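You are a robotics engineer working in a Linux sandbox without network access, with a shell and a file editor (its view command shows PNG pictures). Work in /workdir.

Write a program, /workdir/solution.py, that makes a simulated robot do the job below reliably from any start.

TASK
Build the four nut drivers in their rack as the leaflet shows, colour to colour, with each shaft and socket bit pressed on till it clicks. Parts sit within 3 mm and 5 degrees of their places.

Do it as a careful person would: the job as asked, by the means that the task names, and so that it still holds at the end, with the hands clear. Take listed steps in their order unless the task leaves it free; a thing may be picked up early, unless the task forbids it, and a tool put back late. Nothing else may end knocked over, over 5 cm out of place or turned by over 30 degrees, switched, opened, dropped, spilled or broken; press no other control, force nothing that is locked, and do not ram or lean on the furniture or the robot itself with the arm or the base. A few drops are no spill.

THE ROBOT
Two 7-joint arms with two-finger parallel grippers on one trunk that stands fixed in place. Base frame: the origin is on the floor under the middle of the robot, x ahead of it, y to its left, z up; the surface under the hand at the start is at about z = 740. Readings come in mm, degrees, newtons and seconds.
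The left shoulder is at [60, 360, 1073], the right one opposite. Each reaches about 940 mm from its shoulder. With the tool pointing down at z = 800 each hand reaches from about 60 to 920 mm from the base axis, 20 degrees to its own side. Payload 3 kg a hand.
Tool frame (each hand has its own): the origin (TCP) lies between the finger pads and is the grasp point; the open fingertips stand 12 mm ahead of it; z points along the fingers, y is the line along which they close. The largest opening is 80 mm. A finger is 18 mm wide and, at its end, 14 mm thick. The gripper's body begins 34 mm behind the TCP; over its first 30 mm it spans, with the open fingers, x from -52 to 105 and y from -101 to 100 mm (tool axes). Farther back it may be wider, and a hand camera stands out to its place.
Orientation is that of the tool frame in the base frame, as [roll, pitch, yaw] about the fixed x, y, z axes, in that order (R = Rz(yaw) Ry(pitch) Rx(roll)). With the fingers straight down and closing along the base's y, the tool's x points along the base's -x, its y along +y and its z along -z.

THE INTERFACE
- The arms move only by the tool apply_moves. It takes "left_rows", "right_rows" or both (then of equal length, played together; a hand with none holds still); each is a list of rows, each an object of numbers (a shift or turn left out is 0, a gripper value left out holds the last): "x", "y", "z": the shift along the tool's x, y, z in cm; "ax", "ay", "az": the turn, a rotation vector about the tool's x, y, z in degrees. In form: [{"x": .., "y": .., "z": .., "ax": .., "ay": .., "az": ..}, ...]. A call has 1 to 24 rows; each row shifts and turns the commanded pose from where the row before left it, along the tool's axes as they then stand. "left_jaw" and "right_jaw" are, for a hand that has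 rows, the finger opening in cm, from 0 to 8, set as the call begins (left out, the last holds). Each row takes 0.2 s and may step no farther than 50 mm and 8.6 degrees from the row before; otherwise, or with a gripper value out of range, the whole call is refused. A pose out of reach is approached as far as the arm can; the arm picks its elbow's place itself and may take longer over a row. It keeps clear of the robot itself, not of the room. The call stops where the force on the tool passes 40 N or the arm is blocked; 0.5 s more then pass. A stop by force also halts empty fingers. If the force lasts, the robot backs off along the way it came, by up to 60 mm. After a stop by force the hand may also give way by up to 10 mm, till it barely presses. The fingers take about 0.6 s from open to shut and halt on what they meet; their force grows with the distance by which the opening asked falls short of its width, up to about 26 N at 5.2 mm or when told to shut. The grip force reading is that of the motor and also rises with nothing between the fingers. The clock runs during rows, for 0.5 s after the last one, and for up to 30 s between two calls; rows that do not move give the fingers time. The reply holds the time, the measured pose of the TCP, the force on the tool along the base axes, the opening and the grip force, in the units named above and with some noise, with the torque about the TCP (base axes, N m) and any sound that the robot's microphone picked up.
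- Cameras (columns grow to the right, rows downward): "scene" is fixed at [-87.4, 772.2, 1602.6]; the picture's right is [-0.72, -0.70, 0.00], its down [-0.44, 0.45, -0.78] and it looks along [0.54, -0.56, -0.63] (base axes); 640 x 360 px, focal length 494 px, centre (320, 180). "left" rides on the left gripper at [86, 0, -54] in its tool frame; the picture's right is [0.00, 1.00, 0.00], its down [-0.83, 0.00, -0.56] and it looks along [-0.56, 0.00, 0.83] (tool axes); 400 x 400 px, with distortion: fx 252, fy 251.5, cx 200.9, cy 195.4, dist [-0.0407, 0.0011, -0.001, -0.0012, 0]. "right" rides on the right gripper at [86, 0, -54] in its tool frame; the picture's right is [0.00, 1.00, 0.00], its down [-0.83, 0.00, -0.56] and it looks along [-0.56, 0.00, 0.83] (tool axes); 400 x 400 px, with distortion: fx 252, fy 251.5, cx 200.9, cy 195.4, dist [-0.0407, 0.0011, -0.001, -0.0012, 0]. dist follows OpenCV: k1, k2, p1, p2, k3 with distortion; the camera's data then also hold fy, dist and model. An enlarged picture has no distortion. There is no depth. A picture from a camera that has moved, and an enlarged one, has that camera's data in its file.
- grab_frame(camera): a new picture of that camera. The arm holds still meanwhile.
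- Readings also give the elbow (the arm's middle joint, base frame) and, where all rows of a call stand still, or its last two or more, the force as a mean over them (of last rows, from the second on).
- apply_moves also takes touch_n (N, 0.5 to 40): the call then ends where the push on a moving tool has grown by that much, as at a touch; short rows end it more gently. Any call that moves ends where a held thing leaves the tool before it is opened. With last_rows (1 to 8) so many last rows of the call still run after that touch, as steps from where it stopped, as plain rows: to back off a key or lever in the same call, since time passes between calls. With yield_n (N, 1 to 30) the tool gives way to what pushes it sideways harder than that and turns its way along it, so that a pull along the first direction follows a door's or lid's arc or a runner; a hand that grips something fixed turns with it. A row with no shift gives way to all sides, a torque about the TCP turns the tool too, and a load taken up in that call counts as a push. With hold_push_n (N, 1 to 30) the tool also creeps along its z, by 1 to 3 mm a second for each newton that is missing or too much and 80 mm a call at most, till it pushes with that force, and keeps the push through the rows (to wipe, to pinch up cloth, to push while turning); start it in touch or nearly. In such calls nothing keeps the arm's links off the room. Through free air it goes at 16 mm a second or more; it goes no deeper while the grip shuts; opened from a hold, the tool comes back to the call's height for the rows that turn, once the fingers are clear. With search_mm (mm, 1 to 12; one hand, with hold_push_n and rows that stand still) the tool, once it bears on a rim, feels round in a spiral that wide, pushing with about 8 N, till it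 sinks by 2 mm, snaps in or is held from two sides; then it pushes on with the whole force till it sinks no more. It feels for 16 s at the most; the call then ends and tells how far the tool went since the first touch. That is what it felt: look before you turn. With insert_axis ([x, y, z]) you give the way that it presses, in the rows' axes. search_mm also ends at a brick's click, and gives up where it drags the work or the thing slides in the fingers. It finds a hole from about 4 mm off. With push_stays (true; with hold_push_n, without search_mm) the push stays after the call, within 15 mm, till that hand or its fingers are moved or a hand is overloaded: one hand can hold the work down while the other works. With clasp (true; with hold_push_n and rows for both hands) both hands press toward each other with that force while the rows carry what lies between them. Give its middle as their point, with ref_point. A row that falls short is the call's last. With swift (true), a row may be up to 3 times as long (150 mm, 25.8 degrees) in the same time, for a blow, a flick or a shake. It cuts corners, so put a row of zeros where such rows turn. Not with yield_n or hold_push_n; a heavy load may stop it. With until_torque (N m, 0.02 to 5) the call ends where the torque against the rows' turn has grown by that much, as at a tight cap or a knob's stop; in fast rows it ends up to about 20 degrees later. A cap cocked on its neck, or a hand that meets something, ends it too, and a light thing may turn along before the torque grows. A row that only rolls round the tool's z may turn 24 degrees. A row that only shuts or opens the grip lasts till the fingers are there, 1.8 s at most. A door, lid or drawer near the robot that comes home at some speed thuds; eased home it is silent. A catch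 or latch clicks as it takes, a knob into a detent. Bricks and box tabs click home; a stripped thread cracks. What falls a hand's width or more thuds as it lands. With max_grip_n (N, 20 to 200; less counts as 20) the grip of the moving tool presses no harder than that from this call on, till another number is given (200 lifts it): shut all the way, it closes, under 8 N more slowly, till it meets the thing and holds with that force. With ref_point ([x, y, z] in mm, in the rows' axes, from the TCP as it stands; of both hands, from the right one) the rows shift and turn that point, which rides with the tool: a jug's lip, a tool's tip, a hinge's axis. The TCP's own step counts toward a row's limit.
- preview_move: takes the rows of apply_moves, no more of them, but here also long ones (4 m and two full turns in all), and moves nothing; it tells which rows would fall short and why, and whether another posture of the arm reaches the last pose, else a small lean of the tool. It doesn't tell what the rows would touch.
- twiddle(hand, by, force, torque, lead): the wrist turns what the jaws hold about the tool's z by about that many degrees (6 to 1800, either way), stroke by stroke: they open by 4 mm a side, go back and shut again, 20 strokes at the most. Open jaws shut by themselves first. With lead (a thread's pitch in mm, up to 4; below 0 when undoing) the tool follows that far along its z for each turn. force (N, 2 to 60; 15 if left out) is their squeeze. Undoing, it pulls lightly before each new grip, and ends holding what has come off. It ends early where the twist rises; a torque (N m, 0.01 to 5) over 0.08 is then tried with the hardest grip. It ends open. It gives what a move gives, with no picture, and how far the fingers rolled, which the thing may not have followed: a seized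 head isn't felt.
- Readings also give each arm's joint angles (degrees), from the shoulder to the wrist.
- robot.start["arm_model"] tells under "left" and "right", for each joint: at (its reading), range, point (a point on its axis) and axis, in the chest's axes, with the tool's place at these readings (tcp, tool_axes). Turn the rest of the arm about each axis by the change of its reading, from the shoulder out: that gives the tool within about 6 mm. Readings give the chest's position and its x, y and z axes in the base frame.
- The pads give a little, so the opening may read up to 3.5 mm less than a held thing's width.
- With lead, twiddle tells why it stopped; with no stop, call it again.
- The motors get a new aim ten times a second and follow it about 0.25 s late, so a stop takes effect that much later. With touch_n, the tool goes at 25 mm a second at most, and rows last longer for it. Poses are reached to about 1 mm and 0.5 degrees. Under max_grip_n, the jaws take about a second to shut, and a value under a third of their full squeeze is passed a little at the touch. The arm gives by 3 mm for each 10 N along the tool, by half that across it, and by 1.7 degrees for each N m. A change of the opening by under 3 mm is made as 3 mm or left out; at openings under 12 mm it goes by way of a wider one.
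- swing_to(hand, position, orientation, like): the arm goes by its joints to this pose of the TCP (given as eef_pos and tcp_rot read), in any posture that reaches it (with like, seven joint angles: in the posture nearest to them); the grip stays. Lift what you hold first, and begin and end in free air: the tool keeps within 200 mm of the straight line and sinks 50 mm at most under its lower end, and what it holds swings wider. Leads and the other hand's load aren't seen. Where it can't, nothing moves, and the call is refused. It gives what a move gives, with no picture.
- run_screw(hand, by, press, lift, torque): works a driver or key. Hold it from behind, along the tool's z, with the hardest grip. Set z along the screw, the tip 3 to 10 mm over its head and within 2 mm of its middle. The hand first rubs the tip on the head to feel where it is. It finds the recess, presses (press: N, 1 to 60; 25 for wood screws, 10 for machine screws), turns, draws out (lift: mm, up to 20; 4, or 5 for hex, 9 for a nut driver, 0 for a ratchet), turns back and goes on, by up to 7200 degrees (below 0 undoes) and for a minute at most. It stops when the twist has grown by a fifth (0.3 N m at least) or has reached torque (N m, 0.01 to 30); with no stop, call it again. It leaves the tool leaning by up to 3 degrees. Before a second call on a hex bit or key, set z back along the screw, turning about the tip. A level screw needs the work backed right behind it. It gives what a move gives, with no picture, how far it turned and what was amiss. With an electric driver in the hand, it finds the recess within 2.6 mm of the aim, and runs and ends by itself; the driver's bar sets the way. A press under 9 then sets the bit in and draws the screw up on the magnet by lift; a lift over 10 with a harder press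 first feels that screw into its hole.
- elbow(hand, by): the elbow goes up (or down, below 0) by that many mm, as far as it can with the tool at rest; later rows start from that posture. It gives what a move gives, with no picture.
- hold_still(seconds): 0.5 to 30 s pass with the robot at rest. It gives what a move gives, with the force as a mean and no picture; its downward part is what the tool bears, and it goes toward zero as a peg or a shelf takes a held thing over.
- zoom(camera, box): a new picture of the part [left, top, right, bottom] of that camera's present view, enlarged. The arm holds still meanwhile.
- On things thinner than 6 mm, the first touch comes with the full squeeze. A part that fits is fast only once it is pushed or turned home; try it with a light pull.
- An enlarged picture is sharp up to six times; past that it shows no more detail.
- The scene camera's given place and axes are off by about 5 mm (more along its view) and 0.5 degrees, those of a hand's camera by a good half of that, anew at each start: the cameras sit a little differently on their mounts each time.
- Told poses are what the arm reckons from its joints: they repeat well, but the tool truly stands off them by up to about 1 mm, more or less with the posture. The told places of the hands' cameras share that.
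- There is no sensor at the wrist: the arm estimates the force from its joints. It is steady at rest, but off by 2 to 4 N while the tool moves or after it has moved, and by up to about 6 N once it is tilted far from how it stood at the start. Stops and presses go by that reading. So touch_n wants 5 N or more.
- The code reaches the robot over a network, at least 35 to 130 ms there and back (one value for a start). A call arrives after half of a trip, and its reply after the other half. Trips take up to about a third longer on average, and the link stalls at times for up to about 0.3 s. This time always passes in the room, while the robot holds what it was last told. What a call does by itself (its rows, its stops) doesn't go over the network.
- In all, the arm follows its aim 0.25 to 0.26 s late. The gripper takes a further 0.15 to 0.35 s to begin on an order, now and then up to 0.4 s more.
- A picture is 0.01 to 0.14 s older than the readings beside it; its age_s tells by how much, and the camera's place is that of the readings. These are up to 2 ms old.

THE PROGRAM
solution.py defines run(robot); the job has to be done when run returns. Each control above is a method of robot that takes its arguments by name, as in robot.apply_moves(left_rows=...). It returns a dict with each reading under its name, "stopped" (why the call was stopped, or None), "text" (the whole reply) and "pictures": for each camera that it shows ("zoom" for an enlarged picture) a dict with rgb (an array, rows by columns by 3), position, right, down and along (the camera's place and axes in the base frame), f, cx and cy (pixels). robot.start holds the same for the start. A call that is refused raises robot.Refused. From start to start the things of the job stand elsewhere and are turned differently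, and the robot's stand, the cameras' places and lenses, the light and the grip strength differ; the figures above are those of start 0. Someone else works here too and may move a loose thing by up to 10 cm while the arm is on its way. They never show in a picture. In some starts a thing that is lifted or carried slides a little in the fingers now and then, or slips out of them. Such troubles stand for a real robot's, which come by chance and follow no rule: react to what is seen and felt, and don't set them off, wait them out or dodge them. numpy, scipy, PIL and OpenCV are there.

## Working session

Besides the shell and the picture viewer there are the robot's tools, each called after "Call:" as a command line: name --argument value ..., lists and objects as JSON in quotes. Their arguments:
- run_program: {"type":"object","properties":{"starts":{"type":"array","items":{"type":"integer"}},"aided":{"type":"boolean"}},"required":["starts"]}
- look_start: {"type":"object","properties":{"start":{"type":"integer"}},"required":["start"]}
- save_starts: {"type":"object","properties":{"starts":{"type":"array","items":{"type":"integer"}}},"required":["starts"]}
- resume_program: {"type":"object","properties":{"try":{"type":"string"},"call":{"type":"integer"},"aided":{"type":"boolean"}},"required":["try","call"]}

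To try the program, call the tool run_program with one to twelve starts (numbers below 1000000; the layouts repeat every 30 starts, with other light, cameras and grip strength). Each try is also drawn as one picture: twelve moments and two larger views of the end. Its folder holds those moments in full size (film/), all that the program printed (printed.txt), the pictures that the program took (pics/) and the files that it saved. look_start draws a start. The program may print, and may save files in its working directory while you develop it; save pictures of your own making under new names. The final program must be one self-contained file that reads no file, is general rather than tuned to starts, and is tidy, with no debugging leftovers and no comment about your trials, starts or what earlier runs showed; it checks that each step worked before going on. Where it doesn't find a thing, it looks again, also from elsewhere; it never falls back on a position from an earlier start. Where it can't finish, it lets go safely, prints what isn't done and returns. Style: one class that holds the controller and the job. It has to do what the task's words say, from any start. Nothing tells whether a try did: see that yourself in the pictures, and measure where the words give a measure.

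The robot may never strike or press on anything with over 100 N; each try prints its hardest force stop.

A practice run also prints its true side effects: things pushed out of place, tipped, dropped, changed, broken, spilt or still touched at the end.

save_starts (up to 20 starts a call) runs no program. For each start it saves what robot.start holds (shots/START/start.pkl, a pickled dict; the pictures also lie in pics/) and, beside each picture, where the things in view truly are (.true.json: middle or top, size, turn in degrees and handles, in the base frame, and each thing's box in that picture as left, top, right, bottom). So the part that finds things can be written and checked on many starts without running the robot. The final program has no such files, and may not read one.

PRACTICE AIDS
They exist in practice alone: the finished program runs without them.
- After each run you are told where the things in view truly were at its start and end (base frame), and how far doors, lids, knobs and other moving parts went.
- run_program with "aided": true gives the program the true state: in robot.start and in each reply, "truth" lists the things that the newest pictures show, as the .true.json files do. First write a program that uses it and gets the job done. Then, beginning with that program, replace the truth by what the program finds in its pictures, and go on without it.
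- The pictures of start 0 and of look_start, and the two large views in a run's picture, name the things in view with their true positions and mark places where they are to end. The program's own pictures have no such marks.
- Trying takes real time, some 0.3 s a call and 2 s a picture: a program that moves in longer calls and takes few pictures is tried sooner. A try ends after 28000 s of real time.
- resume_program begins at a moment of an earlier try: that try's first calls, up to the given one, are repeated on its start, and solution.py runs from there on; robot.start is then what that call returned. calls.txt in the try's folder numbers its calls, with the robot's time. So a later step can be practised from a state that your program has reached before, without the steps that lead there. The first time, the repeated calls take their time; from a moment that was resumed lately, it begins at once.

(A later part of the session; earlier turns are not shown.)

```bash
cd /workdir && grep -n "^#44[4-9]\|^#45[0-4]" runs/039_start229/log.txt | cut -c1-600; ls runs/039_start229 | head; cat runs/039_start229/printed.txt | tail -20 | cut -c1-400; cat vt.py | head -40
```

```text
158:#445 v82 t642 sits: <blue shaft  [ 545.51 -216.47  868.  ] ax [0. 0. 1.] m [np.float64(0.92)]> [-0.77 -1.02 -1.  ] [0.92 0.16]  TRUE [544.0, -216.0, 870.0] tilt 0 err [ 1.52 -0.47 -1.  ]
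159:#445 v82 t642 plan: <yellow bit loose [ 370.66 -238.85  752.83] ax [-0.78 -0.44 -0.44] m []> right True -6.16 ([ 376.45 -234.51  762.34] [170.7 -16.5  27.6]) 25.70 1.30 [ 1.28 -0.    5.27]  TRUE [370.0, -242.0, 751.0] tilt 116 err [-0.52  2.5   1.16]
160:#451 v83 t652 refit: <yellow bit loose [ 368.01 -238.79  752.83] ax [-0.78 -0.44 -0.44] m [np.float64(0.03)]> ([ 379.25 -234.01  757.71] [-179.7  -63.6 -151. ])  TRUE [248.0, -281.0, 37.0] tilt 67 err [118.84  41.55 715.16]
161:#451 v83 t652 SETBACK: build it is not where it was  
162:#454 v84 t657 strays: <yellow bit unseen [ 370.66 -238.85  752.83] ax [-0.78 -0.44 -0.44] m [np.float64(0.03)]> [[1.12 [ 531.84 -166.28  757.  ]] [0.29 [ 534.03 -129.88  757.  ]] [0.80 [ 779.36 -482.09  757.  ]]]  TRUE [366.0, -362.0, 12.0] tilt 180 err [  3.48 122.5  740.16]
calls.txt
film
film.png
log.txt
pics
printed.txt
solution.py
v000.pkl
v001.pkl
v002.pkl
Not in place: the yellow bit.
yb:unseen t 2075.2 cpu 157.987898927
import json,time,pickle,glob
for _f in sorted(glob.glob('/workdir/src/*.py')): pass
exec(''.join(open(_f).read() for _f in sorted(glob.glob('/workdir/src/*.py')))+open('/workdir/dev.py').read())
np.set_printoptions(precision=2,suppress=True,linewidth=170)
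def draw(view,things,S=2):
    I=cv2.resize(np.ascontiguousarray(view.rgb[...,::-1]).astype(np.uint8),None,fx=S,fy=S,interpolation=cv2.INTER_CUBIC)
    e=view.eye; view.eye=getattr(view,'fitted_eye',e)
    for t in things:
        _,_,px,ac,_,_=outline(t,view,things)
        for p in px: cv2.circle(I,tuple(int(round(v)) for v in ((p+.5)*S-.5)*4),4,(255,255,255) if t.colour!='dark' else (0,255,0),-1,cv2.LINE_AA,2)
    view.eye=e
    return I
def wire(I,view,S,col=(255,0,255),k=1):
    sg=np.column_stack(grid(*[(-1,1)]*3))
    for s in S:
        c=s[0]+sg*s[1]@s[2:]
        if ((c-view.eye)@view.axes[2]).min()<10: continue
        p=(project(view,c)*k).round().astype(int)
        for i in range(8):
            for b in (1,2,4):
                if not i&b: cv2.line(I,tuple(map(int,p[i])),tuple(map(int,p[i|b])),col,1,cv2.LINE_AA)
    return I
def tile(ims,cols,out='/tmp/m.png'):
    while len(ims)%cols: ims.append(np.zeros_like(ims[0]))
    cv2.imwrite(out,np.vstack([np.hstack(ims[i:i+cols]) for i in range(0,len(ims),cols)]))
def rundir(run):
    r,_,st=str(run).partition('.'); return glob.glob('/workdir/runs/%03d_start%s'%(int(r),st or '*'))[0]
def V(run,n):
    d=pickle.load(open(rundir(run)+'/v%03d.pkl'%n,'rb')); d['rgb']=cv2.imdecode(d['rgb'],1).astype(np.float32); return SimpleNamespace(**d)
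def bgr(v): return np.ascontiguousarray(v.rgb[...,::-1]).astype(np.uint8)
def offline(state):
    b=Builder.__new__(Builder); b.__dict__.update(state); b.log=lambda tag,*a: print(tag,*[fmt(x) for x in a]); b.sounds=''; b.misgrips=[]; b.balks={h:[] for h in SIDE}; b.in_doubt=False; return b
def label(I,t):
    cv2.putText(I,str(t),(4,16),0,.55,(0,0,0),3); cv2.putText(I,str(t),(4,16),0,.55,(255,255,255),1); return I
if __name__=='__main__':
    import sys
    run=sys.argv[1]; cols=int(sys.argv[2]); ns=[]
    for a in sys.argv[3:]:
        if '.' in a: run=a
        else: ns+=[(run,n) for n in range(int(a.split('-')[0]),int(a.split('-')[-1])+1)]
```

```bash
cd /workdir && cat src/e_room.py
```

```text
    # ------------------------------------------------------------ the room, and ways through it

    def ground(self):
        table = solids(ORIGIN, [((0, -1500, TABLE - 100), (2000, 1500, TABLE))])
        return np.concatenate([table, solids(self.board, [BOARD])]) if self.board else table

    def seat(self, part):
        """Where the base of a part belongs."""
        return to_world(self.rack, (0, HOLE_Y[part.colour], HOLE_FLOOR + SIZES[part.kind].base))

    def things(self, without=(), finished=False):
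        """All that stands on the table, as solids; if finished, as it will stand once the handles and shafts are in."""
        found = [self.clutter]
        if self.rack:
            pegs = [((-83, y - 3, 0), (-77, y + 3, 6)) for y in PEG_Y]
            ribs = [((x, y - 15, 0), (x + 11, y + 15, 9)) for y in CRADLE_Y.values() for x in (-7, 58)]
            found += [solids(self.board, [STAND] + pegs + ribs), solids(self.rack, RACK)]
        for part in self.parts.values():
            if finished:
                found.append(solids((self.seat(part), self.rack[1]), bounds(part.shape)))
            gone = part.state == 'held' or finished and part.kind != 'bit' or any(part is other for other in without)
            if part.pose is not None and not gone:
                square = frame(part.pose[1][:, 2], self.board[1][:, 1] / 10 + EZ)
                found.append(solids((part.pose[0], square), bounds(part.shape)))
        return np.concatenate(found)

    def hand_solids(self, hand, poses, width=None):
        """A hand and what it holds, at one pose or a stack of them."""
        sets = [solids(poses, gripper_boxes(self.width(hand) if width is None else width))]
        if self.held[hand]:
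            sets.append(solids(compose(poses, self.held[hand].grip), bounds(self.held[hand].part.shape)))
        return np.concatenate(sets, -3)

    def arm_solids(self, hand):
        forearm = forearms(self.chain[hand], self.joints(hand))[0]
        return np.concatenate([self.hand_solids(hand, self.pose(hand)), forearm])

    def room(self, hand):
        """Everything that a hand has to stay clear of."""
        return np.concatenate([self.ground(), self.things(), self.arm_solids(OTHER[hand])])

    def ease(self, hand, poses, merit, room, most=60):
        """The merits of poses, less what their postures lack; only the most promising are tried, the rest get -inf."""
        tried, result = ranked(merit, most), np.full(len(merit), -np.inf)
        if len(tried):
            q, margin = postures(self.chain[hand], some(poses, tried))
            gaps = clearance(forearms(self.chain[hand], q), room, 20)
            fine = (margin > 4) & (gaps > 8)
            balks = sum(np.linalg.norm(poses[0][tried] - point, axis=1) < 80 for point in self.balks[hand])
            result[tried[fine]] = (merit[tried] - np.maximum(0, 25 - margin) / 4 - (20 - gaps) / 4 - 2 * balks)[fine]
        return result

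    def gaps(self, hand, q, room):
        """How far a hand, what it holds and its forearm stay from the room in each posture."""
        chain = self.chain[hand]
        p, R = forward(chain, q)[:2]
        return np.minimum(clearance(self.hand_solids(hand, (p, R)), room), clearance(forearms(chain, q), room) + 8)

    def exits(self, hand, pose, q, room):
        """The clear straight ways out of a pose, each as (cost, pose at its end, posture there)."""
        ways = [-length * pose[1][:, 2] for length in (0, 30, 70, 120, 190)]
        ways += [length * EZ for length in (35, 70, 120, 190)] + [120 * EZ - 110 * EX, 120 * (EZ - pose[1][:, 2])]
        ways = np.unique(np.round(ways), axis=0)
        p = pose[0] + (ways[:, None] * np.linspace(0, 1, 12)[:, None]).reshape(-1, 3)
        q, margin = solve(self.chain[hand], (p, np.tile(pose[1], (len(p), 1, 1))), np.tile(q, (len(p), 1)), 8)
        gaps = np.where(margin > 0, self.gaps(hand, q, room), -99).reshape(-1, 12)
        # A part is best carried low, and well back from the table's edge.
        costs = np.linalg.norm(ways, axis=1) + (np.maximum(0, -2 * ways[:, 0]) + ways[:, 2]) * bool(self.held[hand])
        return [(cost, shifted(pose, way), end) for cost, way, gap, end in zip(costs, ways, gaps, q[11::12])
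                if not way.any() or gap[1:].min() > min(gap[0], 5) - 1]

    def route(self, hand, goal):
        """The cheapest clear way to a pose: straight out, a swing of the joints, straight in.

        Returns the swing's ends and postures, or None. A held part goes along a straight line where it can."""
        chain, room, best = self.chain[hand], self.room(hand), (-np.inf,)
        pairs = itertools.product(self.exits(hand, self.aim[hand], self.joints(hand), room),
                                  self.exits(hand, goal, postures(chain, some(goal, None))[0], room))
        for (_, a, qa), (_, b, qb) in sorted(pairs, key=lambda pair: pair[0][0] + pair[1][0]):
            q = np.linspace(qa, qb, int(np.degrees(abs(qb - qa)).sum() / 5) + 2)
            if self.held[hand]:
                straight, margin = solve(chain, (np.linspace(a[0], b[0], len(q)), forward(chain, q)[1]), q, 8)
                q = straight if margin.min() > 0 else q
            best = max(best, (self.gaps(hand, q, room).min(), a, b, q), key=lambda way: way[0])
            if best[0] > 25:
                break
        return best[1:] if best[0] > 8 else None

    def travel(self, hand, *goals):
        """Goes to the first of the poses that has a clear way, and returns it."""
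        for goal in goals:
            if not apart(self.pose(hand), goal):
                return goal
            way = self.route(hand, goal)
            if way:
                self.balks[hand].append(goal[0])
                if apart(self.aim[hand], way[0]):
                    self.move(hand, way[0])
                self.swing(hand, *way[1:])
                if apart(way[1], goal):
                    self.move(hand, goal)
                self.balks[hand].pop()
                return goal
        raise Setback(f'the {hand} hand has no clear way')

    def park(self, hand):
        self.travel(hand, PARK[hand])

    def parked(self, hand):
        """A parked arm, as solids."""
        q = postures(self.chain[hand], some(PARK[hand], None))[0]
        return np.concatenate([solids(PARK[hand], gripper_boxes(80)), forearms(self.chain[hand], q)[0]])

    def vantage(self, hand, target, elevations, distances, liking, pitches=(0,), room=None):
        """The best tool poses for looking at a target; liking rates the lines of sight.

        The first elevation, distance and pitch of the tool are liked best."""
        room, mount = self.room(hand) if room is None else room, self.lens[hand].mount
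        heading, elevation, distance, pitch = grid(range(0, 360, 15), elevations, distances, pitches)
        sight, R = (turn(EZ, heading) @ turn(EY, elevation))[..., 0], turn(EZ, heading) @ turn(EY, -pitch) @ DOWN
        eye = target - sight * distance[:, None]
        poses = eye - R @ mount[0], R
        gaps = clearance(self.hand_solids(hand, poses, 80), room)
        screens = np.concatenate([self.things(), self.arm_solids(OTHER[hand])])
        in_sight = clearance(rods(eye, target - 25 * sight, 1), screens, 12)
        merit = (liking(sight) + gaps / 10 + np.clip(in_sight, -4, 12) / 1.5 - abs(distance - distances[0]) / 25
                 - abs(elevation - elevations[0]) / 8 - abs(pitch - pitches[0]) / 8)
        return best_of(poses, self.ease(hand, poses, np.where(gaps > 18, merit, -np.inf), room, 150))

    def look_at(self, target, distance, liking=lambda sight: 6 * sight[:, 0], hand=None, elevations=(62, 54, 70)):
        """Takes a free hand's camera to where it sees the target from above, and returns that hand."""
        nearer = 'left' if target[1] > 0 else 'right'
        for hand in [hand] if hand else [h for h in (nearer, OTHER[nearer]) if not self.held[h]]:
            if abs(self.pose(OTHER[hand])[0][1] - target[1]) < 330:
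                self.park(OTHER[hand])
            poses = self.vantage(hand, target, elevations, distance + np.array([0, 50, 110]), liking)
            if poses:
                self.travel(hand, *poses)
                self.jaws(hand, 80)
                return hand
        raise Setback('there is no place to look from')
```

```bash
cd /workdir && python vt.py 39.229 3 82-84; grep -n "yellow bit" runs/039_start229/log.txt | cut -c1-330 | head -30; ls runs/039_start229/film
```

```text
15:#29 v15 t36 strays: <yellow bit unseen None ax None m []> [] 
16:#29 v15 t36 strays: <yellow bit unseen None ax None m []> [[1.25 [ 681.84 -506.82  757.  ]] [0.62 [ 375.04 -243.39  757.  ]]] 
17:#33 v17 t50 identify: <yellow bit  [ 370.63 -239.    752.22] ax [-0.81 -0.43 -0.4 ] m [np.float64(0.78), np.float64(0.78)]> [[b 0.36] [s 0.38] [b 0.41] [b 0.78]] 0.43  TRUE [371.0, -242.0, 752.0] tilt 116 err [-1.58  2.36 -0.38]
18:#33 v17 t50 found: <yellow bit  [ 370.66 -238.85  752.83] ax [-0.78 -0.44 -0.44] m [np.float64(0.82), np.float64(0.85)]>  TRUE [371.0, -242.0, 752.0] tilt 116 err [-1.52  2.5   0.16]
159:#445 v82 t642 plan: <yellow bit loose [ 370.66 -238.85  752.83] ax [-0.78 -0.44 -0.44] m []> right True -6.16 ([ 376.45 -234.51  762.34] [170.7 -16.5  27.6]) 25.70 1.30 [ 1.28 -0.    5.27]  TRUE [370.0, -242.0, 751.0] tilt 116 err [-0.52  2.5   1.16]
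160:#451 v83 t652 refit: <yellow bit loose [ 368.01 -238.79  752.83] ax [-0.78 -0.44 -0.44] m [np.float64(0.03)]> ([ 379.25 -234.01  757.71] [-179.7  -63.6 -151. ])  TRUE [248.0, -281.0, 37.0] tilt 67 err [118.84  41.55 715.16]
162:#454 v84 t657 strays: <yellow bit unseen [ 370.66 -238.85  752.83] ax [-0.78 -0.44 -0.44] m [np.float64(0.03)]> [[1.12 [ 531.84 -166.28  757.  ]] [0.29 [ 534.03 -129.88  757.  ]] [0.80 [ 779.36 -482.09  757.  ]]]  TRUE [366.0, -362.0, 12.0] tilt 180 err [  3.48 122.5  740.16]
163:#464 v87 t671 identify: <yellow bit  [ 521.54 -155.8   765.57] ax [-0.25  0.93  0.29] m [np.float64(0.31), np.float64(0.23)]> [[b 0.11] [b 0.19] [b 0.26] [b 0.27]] 0.00  TRUE [366.0, -362.0, 12.0] tilt 180 err [155.17 207.59 754.  ]
164:#464 v87 t671 unclear: <yellow bit  [ 520.82 -156.45  766.55] ax [-0.15  0.97  0.18] m [np.float64(0.23), np.float64(0.41)]>  TRUE [366.0, -362.0, 12.0] tilt 180 err [154.59 207.01 754.81]
165:#470 v89 t678 identify: <yellow bit  [ 792.36 -509.72  774.74] ax [0.93 0.33 0.15] m [np.float64(0.33), np.float64(0.17)]> [[b 0.20] [b 0.22] [b 0.25] [b 0.25]] -0.13  TRUE [366.0, -362.0, 12.0] tilt 180 err [ 427.76 -147.23  762.96]
166:#470 v89 t678 unclear: <yellow bit  [ 792.01 -510.01  775.83] ax [-0.95 -0.22 -0.24] m [np.float64(0.22), np.float64(0.26)]>  TRUE [366.0, -362.0, 12.0] tilt 180 err [ 424.6  -148.35  763.47]
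167:#490 v95 t714 identify: <yellow bit  [ 541.83 -155.31  802.79] ax [ 0.54 -0.84 -0.02] m [np.float64(0.66), None]> [[b 0.11] [b 0.18] [b 0.18] [b 0.66]] -0.24  TRUE [366.0, -362.0, 12.0] tilt 180 err [176.65 205.43 790.76]
168:#490 v95 t714 unclear: <yellow bit  [ 541.83 -155.31  801.85] ax [-0.54  0.84  0.  ] m [None, None]>  TRUE [366.0, -362.0, 12.0] tilt 180 err [175.02 207.95 789.85]
169:#493 v96 t721 identify: <yellow bit  [ 540.34 -154.63  799.47] ax [-0.61  0.76  0.2 ] m [np.float64(0.21), None, np.float64(0.36)]> [[b 0.06] [b 0.08] [b 0.14] [b 0.29]] 0.49  TRUE [366.0, -362.0, 12.0] tilt 180 err [173.42 208.52 787.76]
170:#493 v96 t721 unclear: <yellow bit  [ 540.49 -154.33  799.41] ax [-0.63  0.75  0.2 ] m [None, None, np.float64(0.34)]>  TRUE [366.0, -362.0, 12.0] tilt 180 err [173.54 208.79 787.71]
171:#495 v97 t727 strays: <yellow bit unseen [ 370.66 -238.85  752.83] ax [-0.78 -0.44 -0.44] m [np.float64(0.03)]> [[1.43 [ 530.32 -150.1   757.  ]] [1.62 [ 529.68 -118.    757.  ]]]  TRUE [366.0, -362.0, 12.0] tilt 180 err [  3.48 122.5  740.16]
172:#501 v99 t738 identify: <yellow bit  [ 547.51 -156.51  792.08] ax [ 1.    0.02 -0.02] m [None, np.float64(0.25)]> [[b 0.00] [b 0.06] [b 0.11] [b 0.25]] -0.19  TRUE [366.0, -362.0, 12.0] tilt 180 err [183.01 205.53 780.05]
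173:#501 v99 t738 unclear: <yellow bit  [ 547.7  -156.51  791.78] ax [-1.   -0.03  0.04] m [None, np.float64(0.2)]>  TRUE [366.0, -362.0, 12.0] tilt 180 err [180.2  205.45 779.84]
174:#504 v100 t743 identify: <yellow bit  [ 547.93 -155.42  804.63] ax [ 0.98 -0.2   0.05] m [None, np.float64(0.36), None]> [[b 0.20] [b 0.24] [b 0.30] [b 0.36]] 0.32  TRUE [366.0, -362.0, 12.0] tilt 180 err [183.4  206.28 792.7 ]
175:#504 v100 t743 unclear: <yellow bit  [ 548.11 -154.73  801.85] ax [ 0.98 -0.19 -0.  ] m [None, np.float64(0.21), None]>  TRUE [366.0, -362.0, 12.0] tilt 180 err [183.59 206.99 789.85]
176:#512 v102 t754 identify: <yellow bit  [ 528.49 -136.25  766.77] ax [ 0.92  0.39 -0.05] m [np.float64(0.61), np.float64(0.03)]> [[b 0.15] [b 0.22] [b 0.29] [b 0.32]] 0.00  TRUE [366.0, -362.0, 12.0] tilt 180 err [163.87 226.34 754.7 ]
177:#512 v102 t754 unclear: <yellow bit  [ 528.18 -136.42  766.31] ax [ 0.92  0.39 -0.09] m [np.float64(0.59), np.float64(0.02)]>  TRUE [366.0, -362.0, 12.0] tilt 180 err [163.56 226.16 754.18]
178:#516 v103 t760 identify: <yellow bit  [ 520.54 -144.88  770.02] ax [ 0.28  0.84 -0.46] m [np.float64(0.25), np.float64(0.02), np.float64(0.34)]> [[b 0.10] [b 0.17] [b 0.17] [b 0.20]] 0.00  TRUE [366.0, -362.0, 12.0] tilt 180 err [154.97 218.38 757.33]
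179:#516 v103 t760 unclear: <yellow bit  [ 520.7  -145.31  769.51] ax [ 0.31  0.81 -0.49] m [np.float64(0.34), np.float64(0.03), np.float64(0.34)]>  TRUE [366.0, -362.0, 12.0] tilt 180 err [155.16 217.92 756.77]
180:#518 v104 t763 strays: <yellow bit unseen [ 370.66 -238.85  752.83] ax [-0.78 -0.44 -0.44] m [np.float64(0.03)]> [[1.52 [ 587.71 -176.12  757.  ]] [0.35 [ 774.26 -475.58  757.  ]]]  TRUE [366.0, -362.0, 12.0] tilt 180 err [  3.48 122.5  740.16]
181:#524 v106 t771 identify: <yellow bit  [ 795.13 -504.39  772.17] ax [-0.84  0.54 -0.04] m [np.float64(0.16), np.float64(0.41)]> [[b 0.19] [b 0.21] [b 0.28] [b 0.28]] 0.07  TRUE [366.0, -362.0, 12.0] tilt 180 err [ 427.87 -141.57  760.11]
182:#524 v106 t771 unclear: <yellow bit  [ 794.87 -504.89  771.58] ax [-0.84  0.53 -0.05] m [np.float64(0.15), np.float64(0.42)]>  TRUE [366.0, -362.0, 12.0] tilt 180 err [ 427.6  -142.09  759.51]
183:#534 v109 t792 identify: <yellow bit  [ 538.66 -159.37  798.01] ax [-0.82 -0.58 -0.05] m [np.float64(0.0), np.float64(0.19)]> [[b 0.00] [b 0.00] [b 0.00] [b 0.10]] -0.54  TRUE [366.0, -362.0, 12.0] tilt 180 err [171.43 201.77 785.94]
184:#534 v109 t792 unclear: <yellow bit  [ 538.39 -159.24  801.85] ax [0.82 0.57 0.  ] m [np.float64(0.0), np.float64(0.08)]>  TRUE [366.0, -362.0, 12.0] tilt 180 err [173.62 203.62 789.85]
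185:#538 v110 t799 identify: <yellow bit  [ 545.77 -153.86  795.53] ax [ 0.78 -0.62 -0.04] m [None, None, np.float64(0.4)]> [[b 0.02] [b 0.10] [b 0.19] [b 0.40]] -0.51  TRUE [366.0, -362.0, 12.0] tilt 180 err [180.94 207.2  783.48]
00_0s.png
01_55s.png
02_121s.png
03_188s.png
04_297s.png
05_456s.png
06_738s.png
07_914s.png
08_1135s.png
09_1408s.png
10_1733s.png
11_2075s.png
```

View /tmp/m.png

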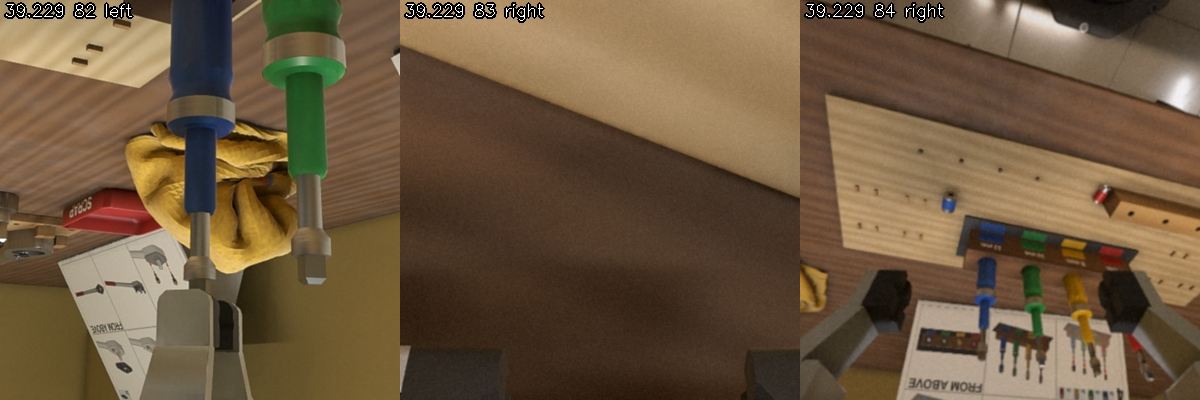

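```bash
cd /workdir && cat src/g_job.py
```

```text
    # ------------------------------------------------------------ taking a part and laying it down

    @staticmethod
    def grasps(part, direct, pitches):
        """Ways to grip a resting part, as arrays: the tool's pose, which way and how far it may stay back from there,
        the merit, the height gripped, the width there, and the width that the fingers have to straddle.

        A direct grip leads on to the part's place: it is at the top, or leaves the top free for the other hand."""
        size, axis, thick = SIZES[part.kind], part.pose[1][:, 2], thickness(part)
        if abs(axis[2]) > .7:
            leeway = ([0], [0]) if direct else (pitches, (0, -3, 3, -6, 6, -10, 10))
            heading, pitch, aside = grid(range(0, 360, 15), *leeway)
            square, lower = frame(-np.sign(axis[2]) * axis, EY) @ turn(EZ, heading), 5 * (abs(pitch) > 40)
            height = size.top_grip - lower if axis[2] > 0 else size.length - size.top_grip - 3 + lower
            merit = np.where(abs(aside) < abs(turn(EY, pitch)[:, 0]) @ (9, 0, 12) - 2.9, 0, -np.inf)
            slack, width, span = 0, thick, thick
        else:
            down, heights = unit(axis * axis[2] - EZ), size.side_grips if direct else size.any_grips
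            skews = [0] if direct else [0, -15, 15, -30, 30] + [-45, 45, -58, 58, -74, 74, 90] * (part.kind == 'bit')
            roll, pitch, skew, flip, height = grid(range(-20, 21, 10), (0, -10, -20) if direct else pitches, skews,
                                                   [0] if direct else [0, 180], heights)
            square = frame(down, np.cross(axis, down)) @ turn(EX, roll) @ turn(EZ, skew + flip)
            cosine, sine = abs(turn(EZ, skew)[:, 0, :2].T)
            off, endwise = height - heights[0], sine > .6
            merit = -abs(roll) / 8 - 12 * sine * cosine - sine - abs(off) * (8 + 40 * sine * cosine) / size.length
            slack = 8.9 if direct else abs(turn(EY, pitch)[:, 2]) @ (9, 0, 12) - 3.1
            # A bit may also be gripped by its ends or askew by their rims, and then a little beside its middle.
            aside, height, width = off / 2 * endwise, height - off * endwise, np.where(sine > .8, size.length, thick)
            span = np.where(endwise, size.length * sine + thick * cosine, (thick + 18 * sine) / (cosine + 1e-6))
        R, values = square @ turn(EY, pitch), (slack, merit - abs(pitch) / 8 - abs(aside) / 3, height, width, span)
        poses = to_world(part.pose, np.outer(height, EZ)) + aside[:, None] * square[..., 0], R
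        return poses, -(R if direct else square)[..., 2], *np.broadcast_arrays(*values)

    def plan(self, part, direct, finished=False, pitches=USUAL_PITCHES):
        """The best grasp of a resting part that a hand can make without touching anything else, or None."""
        room = np.concatenate([self.ground(), self.things([part], finished)])
        low = tops(room) < middle(part)[2]
        poses, *values = self.grasps(part, direct, pitches)
        which, gap = np.arange(len(poses[0])).repeat(3), np.tile((6, 4, 2.5), len(poses[0]))
        poses, (up, slack, worth, height, width, span) = some(poses, which), (value[which] for value in values)
        opening = span + 2 * gap
        tips = np.concatenate([gripper_boxes(opening)[:, :2], gripper_boxes(width)[:, :2]], 2)
        closing = np.stack([tips.min(2), tips.max(2)], 2)
        # The fingertips go as far past the part's axis as what lies under them allows.
        back, deep = np.minimum(2., slack), np.ones(len(slack), bool)
        while deep.any():
            trial = some(shifted(poses, back[:, None] * up), deep)
            deep[deep] = clearance(solids(trial, closing[deep]), room[low], 2) < 1.35
            back += .5 * deep
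            deep &= back <= slack
        poses, gaps = shifted(poses, back[:, None] * up), np.where((back <= slack) & np.isfinite(worth), 12., 0)
        swept = solids(poses, gripper_boxes(opening) - [HOVER * EZ, 0 * EZ])
        checks = (solids(poses, closing), room[~low], 4), (swept[:, :2], room[~low], 1), (swept[:, 2:], room, 1)
        for sets, others, factor in checks:
            gaps[gaps > 2] = np.minimum(gaps[gaps > 2], factor * clearance(sets[gaps > 2], others, 12))
        worth = (worth - (6 - gap) ** 2 / 3 + 5 * np.log(np.maximum(gaps, 1) / 12) - back / 3
                 - angle(poses[1][..., 2], -EZ) / 12)
        for p, R in self.misgrips:
            worth -= 8 * (np.linalg.norm(poses[0] - p, axis=1) < 6) * (abs(poses[1][..., 1] @ R[:, 1]) > .98)
        best, upright = None, part.pose[1][2, 2] > .7
        for hand in SIDE:
            stretch = np.linalg.norm(poses[0] - self.chain[hand].points[0], axis=1)
            merit = np.where(gaps > 2, worth - stretch / 150, -np.inf)
            if direct:
                merit += self.docking(hand if upright else OTHER[hand], part)[1]
            for by in (0, HOVER):
                merit = self.ease(hand, backed(poses, by), merit, np.concatenate([room, self.parked(OTHER[hand])]), 200)
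            k = merit.argmax()
            if merit[k] > (best.merit if best else -np.inf):
                best = SimpleNamespace(merit=merit[k], hand=hand, grip=compose(inverse(some(poses, k)), part.pose),
                                       opening=opening[k], height=height[k])
        if best or direct or finished or pitches is ALL_PITCHES:
            return best
        return self.plan(part, False, pitches=ALL_PITCHES)

    def pick(self, part, direct):
        """Grips a part and lifts it; returns the hand."""
        for _ in range(3):
            plan = self.plan(part, direct)
            if not plan:
                raise Setback('no hand gets at it')
            hand, before = plan.hand, middle(part)
            self.log('plan', part, hand, direct, plan.merit, compose(part.pose, inverse(plan.grip)), plan.opening, plan.height, plan.grip[0])
            self.park(OTHER[hand])
            self.travel(hand, backed(compose(part.pose, inverse(plan.grip)), HOVER))
            self.jaws(hand, plan.opening)
            self.confirm(part, hand)
            if np.linalg.norm(middle(part) - before) < 4:
                break
        grasp = compose(part.pose, inverse(plan.grip))
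        self.settle(hand, backed(grasp, 20 + SIZES[part.kind].length - plan.height if part.pose[1][2, 2] > .7 else 24))
        self.misgrips.append(grasp)
        part.state = 'unseen'
        self.reach_for(hand, grasp)
        self.grip(hand, part, plan.height)
        self.misgrips.pop()
        self.held[hand].chances *= direct
        self.lift(hand)
        return hand

    def lift(self, hand):
        """Raises a part that has just been gripped: straight up or back along the fingers, whichever is clearer."""
        p, R = self.aim[hand]
        steps = np.linspace(HOVER / 15, HOVER, 15)[:, None]

        def room_for(way):
            poses = p + steps * way, np.tile(R, (len(steps), 1, 1))
            return clearance(self.hand_solids(hand, poses), self.things(), 4).sum()

        way = max((EZ, unit(EZ - R[:, 2]), -R[:, 2]), key=room_for)
        self.move(hand, (p + 12 * way, R), step=6)
        self.move(hand, (p + HOVER * way, R), step=20)

    def confirm(self, part, hand):
        """Makes sure that a part still rests where it is thought to, as far as a hand can see that.

        A part that a search has found again on the very spot where it was missed is taken to be there."""
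        axis, play = part.pose[1][:, 2], 12 if self.on_seat(part) else .6 * SIZES[part.kind].length
        view, before, fits = self.close_up(hand, ends(part), 15 + .3 * SIZES[part.kind].length), part.pose, {}
        if len(outline(part, view, self.standing())[0]) < 12:
            return
        for reach in [0] + [play] * bool(abs(axis[2]) < .1 or self.on_seat(part)):
            if reach:
                slide(part, view, reach, self.standing(), axis)
            if self.refit(part, view, 12):
                fits[quality(part) + .03 * bool(reach)] = part.pose
            part.pose = before
        if fits:
            part.pose = fits[max(fits)]
        elif np.linalg.norm(middle(part) - part.missed_at) > 4:
            part.state, part.missed_at = 'unseen', middle(part)
            raise Setback('it is not where it was')

    def reach_for(self, hand, grasp):
        """The last stretch to a grasp, ending at any touch."""
        for _ in range(2):
            if not self.drive(hand, grasp, step=3, touch_n=8) or np.linalg.norm(self.pose(hand)[0] - grasp[0]) < 1.5:
                return
            self.say(hand, 'touched')
            self.draw_back(hand, 6)
        self.mistrust(grasp[0])
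        raise Setback('the fingers met something')

    def mistrust(self, point):
        """Has the parts that lie round a point looked for afresh."""
        for part in self.standing():
            if abs(part.pose[1][2, 2]) < .5 and np.linalg.norm(middle(part) - point) < 110:
                part.state = 'unseen'

    def grip(self, hand, part, height):
        """Shuts the fingers on a part, which they centre and square up; a bit caught by its ends stays as it lay.

        A long part may be kept askew by what it lies against, till it is lifted."""
        opening, thick, length = self.width(hand), thickness(part), SIZES[part.kind].length
        self.jaws(hand, 0)
        self.say(hand, 'grip')
        pose, width = self.pose(hand), self.width(hand)
        axis = part.pose[1][:, 2] @ pose[1]
        if abs(axis[1]) < .9 and thick - 4 < width < thick + 1.5 + 22 * abs(axis[1]) * (part.kind != 'bit'):
            axis = unit(axis * (1, 0, 1))
        elif not (abs(axis[1]) > .6 and length - 4 < width < np.hypot(length, thick) + 1.5):
            self.jaws(hand, opening)
            raise Setback('the fingers missed it')
        base = to_local(pose, to_world(part.pose, height * EZ)) * (1, 0, 1) - height * axis
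        # A shaft gets a second chance to go in, because it cannot be stood on the board to be gripped afresh.
        chances = 2 if part.kind == 'shaft' else 1
        self.held[hand] = SimpleNamespace(part=part, grip=(base, frame(axis, EY + EZ)), chances=chances)
        part.state, part.home = 'held', False

    def release(self, hand):
        """Lets go of what a hand holds, and draws the hand back."""
        self.held[hand] = None
        self.jaws(hand, self.width(hand) + 10)
        self.draw_back(hand, HOVER)

    def resting_places(self, hand):
        """The best poses for setting a held part down on the board, such that it can then be taken directly."""
        hold = self.held[hand]
        part, size, axis = hold.part, SIZES[hold.part.kind], hold.grip[1][:, 2]
        x, y, heading = grid(range(-100, -19, 16), range(-290, 291, 20), (0, 30, -30, 90, -90))
        spots, spin = to_world(self.board, np.column_stack([x, y, 0 * x])), self.board[1] @ turn(EZ, heading)
        standing = abs(axis[2]) > .7
        R = spin @ (DOWN @ frame(np.sign(axis[2]) * axis, EY).T if standing else frame(EX, -EZ) @ frame(axis, EZ).T)
        rise = (size.length if standing else thickness(part)) / 2
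        poses = spots + rise * EZ - R @ to_world(hold.grip, size.length / 2 * EZ), R
        aside = spin[..., 0] * (size.length / 2 - size.side_grips[0])
        again = spots + (2 * rise * EZ if standing else 15 * EZ - aside), spin @ DOWN
        gaps = np.minimum(clearance(self.hand_solids(hand, poses, 50), self.things(), 20),
                          clearance(solids(again, gripper_boxes(40)), self.things([part], True), 20))
        merit = np.where(gaps > 4, gaps / 2 - abs(heading) / 30 - np.hypot(x + 50, y) / 60, -np.inf)
        room = np.concatenate([self.ground(), self.things()])
        upright = standing and axis[2] < 0
        fetch = [self.ease(taker, again, merit, room, 200) + self.docking(taker if upright else OTHER[taker], part)[1]
                 for taker in SIDE]
        merit, places = self.ease(hand, poses, np.max(fetch + [merit - 100], 0), self.room(hand), 300), []
        while len(places) < 10 and np.isfinite(merit).any():
            k = merit.argmax()
            merit[(np.hypot(x - x[k], y - y[k]) < 45) & (heading == heading[k])] = -np.inf
            part.pose = compose(some(poses, k), hold.grip)
            places.append((not self.plan(part, True, part.kind == 'bit'), len(places), k))
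        return [some(poses, k) for *_, k in sorted(places)]

    def put_down(self, hand):
        """Sets a held part down on a free spot of the board; if the fingers stand out below it, they touch first."""
        hold = self.held[hand]
        part = hold.part
        self.park(OTHER[hand])
        pose = self.travel(hand, *[shifted(place, 30 * EZ) for place in self.resting_places(hand)])
        level = compose(pose, hold.grip)[0][2] - 30
        self.check_grip(hand)
        pose = shifted(pose, EZ * (level - compose(pose, hold.grip)[0][2]))
        gap = clearance(solids(pose, gripper_boxes(self.width(hand)))[None], self.ground())[0]
        pose = shifted(pose, -EZ * min(0, gap))
        self.log('put down', pose)
        if self.drive(hand, shifted(pose, 5 * EZ), step=4, touch_n=10):
            self.mistrust(pose[0])
        self.drive(hand, shifted(pose, -2 * EZ), step=1, touch_n=6)
        self.say(hand, 'down')
        base, R = compose((self.pose(hand)[0], pose[1]), hold.grip)
        part.pose, part.state = (np.array([*base[:2], level]), R), 'loose'
        self.release(hand)
        self.confirm(part, hand)

    def plan_shove(self, part):
        """The best way to push a lying part by one end into the open, or None: the hand, its pose at that end,
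        the direction along the part, and the push from there."""
        room, length = np.concatenate([self.ground(), self.things([part])]), SIZES[part.kind].length
        end, aside, veer, stroke, yaw, pitch = grid((-1, 1), (0, -6, 6, -9, 9), (0, -12, 12, -25, 25), (40, 85, 130),
                                                    (0, 180), range(-36, 37, 6))
        centre, along = ends(part).mean(0), np.outer(end, unit(part.pose[1][:, 2] * (1, 1, 0)))
        floor, push = self.floor(centre), (turn(EZ, veer) @ along[..., None])[..., 0] * stroke[:, None]
        rise = floor - centre[2] + 2.2 + 9 * abs(np.sin(np.radians(pitch)))
        tips = centre - along * (length / 2 + 14) + aside[:, None] * np.cross(EZ, along) + np.outer(rise, EZ)
        touch = backed((tips, frame(-EZ, along) @ turn(EZ, yaw) @ turn(EY, pitch)), 12)
        start, walls = shifted(touch, -12 * along), room[tops(room) > floor + 2]
        body = part.pose[0], frame(part.pose[1][:, 2], EZ)
        core = rods(*ends(part), .7 * part.shape[1, 1])
        gaps = np.where(clearance(solids(shifted(touch, 5 * along), gripper_boxes(0)[:2]), core) < -1, 12., 0)
        before = min(0, clearance(solids(body, bounds(part.shape))[None], walls)[0])
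        stages = [share * push for share in np.linspace(0, 1, 7)]
        for stage in stages:
            gaps[clearance(solids(shifted(body, stage), bounds(part.shape)), walls) < before - 1.5] = 0
< truncated lines 244-339 >
...ews, self.standing())
        self.log('offered', part, compose(inverse(pose), part.pose)[0] - hold.grip[0], compose(inverse(pose), part.pose)[1][:, 2], views[1].fitted_eye - told)
        if quality(part) < .25:
            raise self.lost_chance(giver, 'it does not show between the fingers')
        hold.grip = compose(inverse(pose), part.pose)
        part.pose = shifted(part.pose, told - views[1].fitted_eye)

    def hand_over(self, giver):
        """Passes a part to the other hand, which takes it by its top; returns that hand."""
        taker, hold = OTHER[giver], self.held[giver]
        part, size = hold.part, SIZES[hold.part.kind]
        opening = thickness(part) + 13
        self.park(taker)
        self.travel(giver, *self.meeting(giver, opening))
        pose = self.pose(giver)
        part.pose = compose(pose, hold.grip)

        def grasp(side):
            axis = part.pose[1][:, 2]
            return to_world(part.pose, size.top_grip * EZ), frame(-axis, side * np.cross(axis, pose[1][:, 1]))

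        side = max((1, -1), key=lambda side: postures(self.chain[taker], some(grasp(side), None))[1][0])
        self.jaws(taker, opening)
        self.travel(taker, backed(grasp(side), HOVER + size.length - size.top_grip))
        self.look_at_offer(giver)
        self.settle(taker, backed(grasp(side), 16 + size.length - size.top_grip))
        self.reach_for(taker, grasp(side))
        self.grip(taker, part, size.top_grip)
        self.release(giver)
        return taker

    # ------------------------------------------------------------ putting a part in

    def porch(self, part):
        """The point before a part's place by way of which it comes, so as not to be carried along over the rack."""
        return self.seat(part) - 75 * self.rack[1][:, 0]

    def docking(self, hand, part):
        """The best way to turn a hand that puts a part in from above, and its merit."""
        heading, stack = np.arange(-180, 180, 15), [self.parts[kind, part.colour] for kind in KINDS]
        poses = np.tile(self.seat(part) + SIZES[part.kind].top_grip * EZ, (len(heading), 1)), turn(EZ, heading) @ DOWN
        gaps = clearance(solids(poses, gripper_boxes(thickness(part) + 12)), self.things(stack), 12)
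        merit = np.where(gaps > 3, gaps / 2 - abs(heading + 45 * SIDE[hand]) / 15, -np.inf)
        for height in (0, SIZES[part.kind].depth + 30):
            merit = self.ease(hand, shifted(poses, height * EZ), merit, self.ground())
        return poses[1][merit.argmax()], merit.max()

    def target(self, part):
        """What a part goes into, as a thing to fit, and the middle of its mouth in that thing's frame."""
        if part.kind == 'handle':
            mouth, doubt = np.array([0, HOLE_Y[part.colour], RACK_TOP]), (np.eye(3), (2, 2, .2), (.05, .05, .05))
            return model('rack', 'dark', self.rack, doubt, holes=[mouth[1]], pivot=mouth), mouth
        kind, doubt = 'handle' if part.kind == 'shaft' else 'driver', (np.eye(3), (2, 2, .5), (1.5, 1.5, .1))
        thing = model(kind, part.colour, self.parts['handle', part.colour].pose, doubt)
        return thing, thing.shape[-1, 0] * EZ

    def observe(self, hand, point):
        """Takes the other camera to where it sees a point under a hand from the side; returns the hands that see it."""
        (p, R), observer = self.pose(hand), OTHER[hand]
        column = solids((p, np.eye(3)), [((-95, -95, 20), (95, 95, 200))])
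        poses = self.vantage(observer, point, (18, 26, 35, 45), (260, 300, 350),
                             lambda sight: 12 * np.minimum(abs(sight @ R[:, 1]), .85) + 4 * SIDE[hand] * sight[:, 1],
                             (36, 24, 10), np.concatenate([self.room(observer), column]))
        self.jaws(observer, 80)
        arrived = self.attempt(self.travel, observer, *poses)
        self.log('observer', self.pose(observer), 0 if arrived else np.inf)
        return [hand, observer] if arrived else [hand]

    def compare(self, part, hands):
        """Looks at a held part and what it goes into, and places both; returns where the part's base belongs."""
        target, mouth = self.target(part)
        below = {'handle': 0, 'shaft': 30, 'bit': 80}[part.kind]
        points = np.vstack([ends(part), to_world(target.pose, [mouth, mouth - below * EZ])])
        views = [self.close_up(hand, points, 20) for hand in hands]
        others = [other for other in self.standing() if other.colour != part.colour]
        slide(target, views[0], 7, others + [part], ways=LEVEL)
        slide(part, views[0], 7, others + [target])
        for view in views[1:]:
            align(view, target, 7, others + [part])
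            slide(part, view, 7, others + [target])
        fit([part, target], views, others)
        self.log('compare', part, target, [v.fitted_eye - v.eye for v in views])
        if quality(target) < .35:
            raise self.lost_chance(hands[0], 'its place does not look as it should')
        if quality(part) < .3:
            raise self.lost_chance(hands[0], 'it does not show between the fingers')
        return to_world(target.pose, mouth - SIZES[part.kind].depth * EZ)

    def lost_chance(self, hand, why):
        self.held[hand].chances -= 1
        self.in_doubt = True
        return Setback(why)

    def insert(self, hand):
        """Puts an upright part in its place, lets go and checks that it sits."""
        hold = self.held[hand]
        part, depth = hold.part, SIZES[hold.part.kind].depth
        R, seat = self.docking(hand, part)[0], self.seat(part)

        def over(height):
            """The tool's pose that holds the part upright, so high over its seat."""
            axis = R @ hold.grip[1][:, 2]
            upright = turn(np.cross(axis, EZ), angle(axis, EZ)) @ R
            return seat + height * EZ - upright @ hold.grip[0], upright

        self.park(OTHER[hand])
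        way, mouth = (self.pose(hand)[0] - seat) * (1, 1, 0), seat + depth * EZ
        lane = rods(mouth + 40 * EZ, mouth + 41 * EZ + way, 25)
        straight = part.kind == 'handle' and clearance(lane[None], self.things())[0] > 0
        if np.linalg.norm(way) > 40 and not straight:
            self.travel(hand, shifted(over(depth + 30), self.porch(part) - seat), over(depth + 30))
        self.travel(hand, over(depth + 30))
        hands = self.observe(hand, mouth)
        for highest in (depth + .3, depth + 3, depth + 3):
            view = self.check_grip(hand)
            if part.kind == 'handle' and not collar_shows(part, view):
                hold.grip = compose(inverse(self.pose(hand)), posed(part, middle(part), -part.pose[1][:, 2]))
                raise Setback('it is the wrong way up')
            self.move(hand, over(depth + 10), step=8)
            pose = self.pose(hand)
            part.pose, part.doubt = compose(pose, hold.grip), (pose[1], (1.5, .4, 1.5), (.3, 1, .3))
            seat = self.compare(part, hands)
            self.log('grip', compose(inverse(pose), part.pose)[0], hold.grip[0], compose(inverse(pose), part.pose)[1][:, 2], seat - self.seat(part))
            hold.grip = compose(inverse(pose), part.pose)
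            self.settle(hand, over(depth + 2.5), .35)
            if self.press(hand, over, min(highest, 22)):
                break
            self.move(hand, shifted(self.aim[hand], EZ * (over(depth + 6)[0] - self.aim[hand][0])), step=5)
        else:
            raise self.lost_chance(hand, 'it does not go in')
        part.home = True
        self.mark_seated(part)
        self.release(hand)
        if not self.sits(part, hands[::-1]):
            part.state = 'unseen'
            raise Setback('it does not sit')

    def press(self, hand, over, highest):
        """Lowers a part into its place and presses it home; tells whether it got there.

        A part that touches above the highest height stands on the rim, and is not pressed."""
        part = self.held[hand].part
        depth, self.sounds = SIZES[part.kind].depth, ''

        def height():
            return self.pose(hand)[0][2] - over(0)[0][2]

        if not self.drive(hand, over(depth - 4), step=1, touch_n=6):
            self.drive(hand, over(-5), step=1 if part.kind == 'bit' else 2, touch_n=8)
        self.say(hand, 'touch %.1f' % height())
        if part.kind == 'handle':
            return height() < 3
        if 'snap' not in self.sounds and not -2.5 < height() < highest:
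            return False
        if part.kind == 'bit':
            # The square hole takes the drive once in every quarter turn.
            limits, wrist = self.chain[hand].limits[6], self.joints(hand)[0, 6]
            spins = turn(EZ, np.sign(wrist - limits.mean()) * np.arange(4, 25, 4))
            for _ in range(5):
                if height() < 4:
                    break
                (p, R), base = self.aim[hand], to_world(self.aim[hand], self.held[hand].grip[0])
                self.drive(hand, *[(base + spin @ (p - base), spin @ R) for spin in spins], hold_push_n=13)
                self.say(hand, 'turn %.1f' % height())
        for force in (22, 30):
            if (2 if 'snap' in self.sounds else -3) < height() < depth * .6:
                self.drive(hand, pause=6, hold_push_n=force)
                self.say(hand, 'press %.1f' % height())
        self.drive(hand, self.pose(hand))
        self.say(hand, 'eased %.1f' % height())
        return 'snap' in self.sounds

    # ------------------------------------------------------------ the job

    def holder(self):
        return next((hand for hand in SIDE if self.held[hand]), None)

    def move_aside(self, part):
        self.empty_hands()
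        if self.plan(part, False):
            self.put_down(self.pick(part, False))
        else:
            self.shove(part)

    def build(self, part):
        """Brings a part to its place from whatever state it is in."""
        if self.holder() and not (part.state == 'held' and self.held[self.holder()].chances):
            spare = self.held[self.holder()].part
            self.empty_hands()
            spare.state = 'unseen'
            self.find_lost()
        if part.state == 'loose' and not self.plan(part, True):
            self.move_aside(part)
        if part.state == 'loose':
            self.pick(part, True)
        if part.state == 'held':
            hand = self.holder()
            self.insert(hand if self.held[hand].grip[1][2, 2] < -.8 else self.hand_over(hand))

    def back_off(self):
        """Draws the hands away from whatever they are near, empty ones first."""
        for hand in sorted(SIDE, key=lambda hand: bool(self.held[hand])):
            if clearance(self.hand_solids(hand, self.pose(hand))[None], self.room(hand))[0] < 12:
                self.draw_back(hand, HOVER)

    def attempt(self, step, *arguments):
        """Runs a step; tells whether it worked. If not, says why and gets the hands clear."""
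        try:
            step(*arguments)
            return True
        except Exception as why:
            self.log('SETBACK', step.__name__, why, '' if isinstance(why, Setback) else 'Error ' + traceback.format_exc())
            about = [f' with the {c} {k}' for (k, c), part in self.parts.items() if arguments and arguments[0] is part]
            print(f'Setback{"".join(about)}: {why}.')
        if step != self.back_off:
            self.attempt(self.back_off)
        return False

    def find_lost(self):
        """With empty hands, looks afresh at the rack if that is in doubt, and for each part that is lost."""
        if self.holder():
            return
        if self.in_doubt:
            self.attempt(self.review)
        for part in self.parts.values():
            if part.state == 'unseen' and part.searches < 3:
                self.attempt(self.search, part)

    def review(self):
        """Looks afresh where the rack stands, and whether all that was put in still sits."""
        self.in_doubt = False
        self.find_rack()
        for part in self.inspect([part for part in self.parts.values() if part.state == 'seated']):
            part.state = 'unseen'

    def empty_hands(self):
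        if self.holder():
            self.put_down(self.holder())

    def free_bits(self):
        """Lays out afresh each bit that the finished drivers would shut in."""
        for _, colour in itertools.product(range(2), COLOURS):
            self.find_lost()
            bit = self.parts['bit', colour]
            if bit.state == 'loose' and not self.plan(bit, True, True):
                now, later = (self.plan(bit, False, finished) for finished in (False, True))
                if not later or now and now.merit > later.merit + 3:
                    self.attempt(self.move_aside, bit)

    def assemble(self):
        """Puts in all the handles, then all the shafts, then all the bits, as far as they are not in yet."""
        for level, kind in enumerate(KINDS):
            if kind != 'bit':
                self.free_bits()
            # Handles are taken from left to right, which lets each be carried low; the rest go in from the middle out.
            colours = sorted(COLOURS, key=lambda colour: -CRADLE_Y[colour] * (kind == 'handle'))
            for tries, colour in itertools.product((7, 3), colours):
                part, below = self.parts[kind, colour], [self.parts[lower, colour] for lower in KINDS[:level]]
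                part.refusals = 0
                for _ in range(tries):
                    self.find_lost()
                    ready = all(lower.state == 'seated' for lower in below)
                    if ready and part.state in ('loose', 'held') and part.refusals < 2:
                        self.attempt(self.build, part)
        self.attempt(self.empty_hands)

    def let_go(self, hand):
        """The last way to empty a hand: straight down till the part or the fingers rest on something, then open."""
        part, (p, R) = self.held[hand].part, self.aim[hand]
        self.drive(hand, (p * (1, 1, 0) + TABLE * EZ, R), step=5, touch_n=8)
        part.pose, part.state = compose(self.pose(hand), self.held[hand].grip), 'unseen'
        self.release(hand)

    def missing(self):
        return [f'the {colour} {kind}' for (kind, colour), part in self.parts.items() if part.state != 'seated']

    def work(self):
        """Does the whole job, ends with empty hands well clear of it, and says what is not done."""
        if any(self.attempt(self.survey) for _ in range(3)):
            for _ in range(3):
                before = self.missing()
                self.assemble()
                self.attempt(self.review)
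                if self.missing() in ([], before):
                    break
        for hand in SIDE:
            if self.held[hand]:
                self.attempt(self.let_go, hand)
        for hand in SIDE:
            self.attempt(self.park, hand)
        missing = ', '.join(self.missing())
        print(f'Not in place: {missing}.' if missing else 'All four nut drivers are built in their rack.')
```

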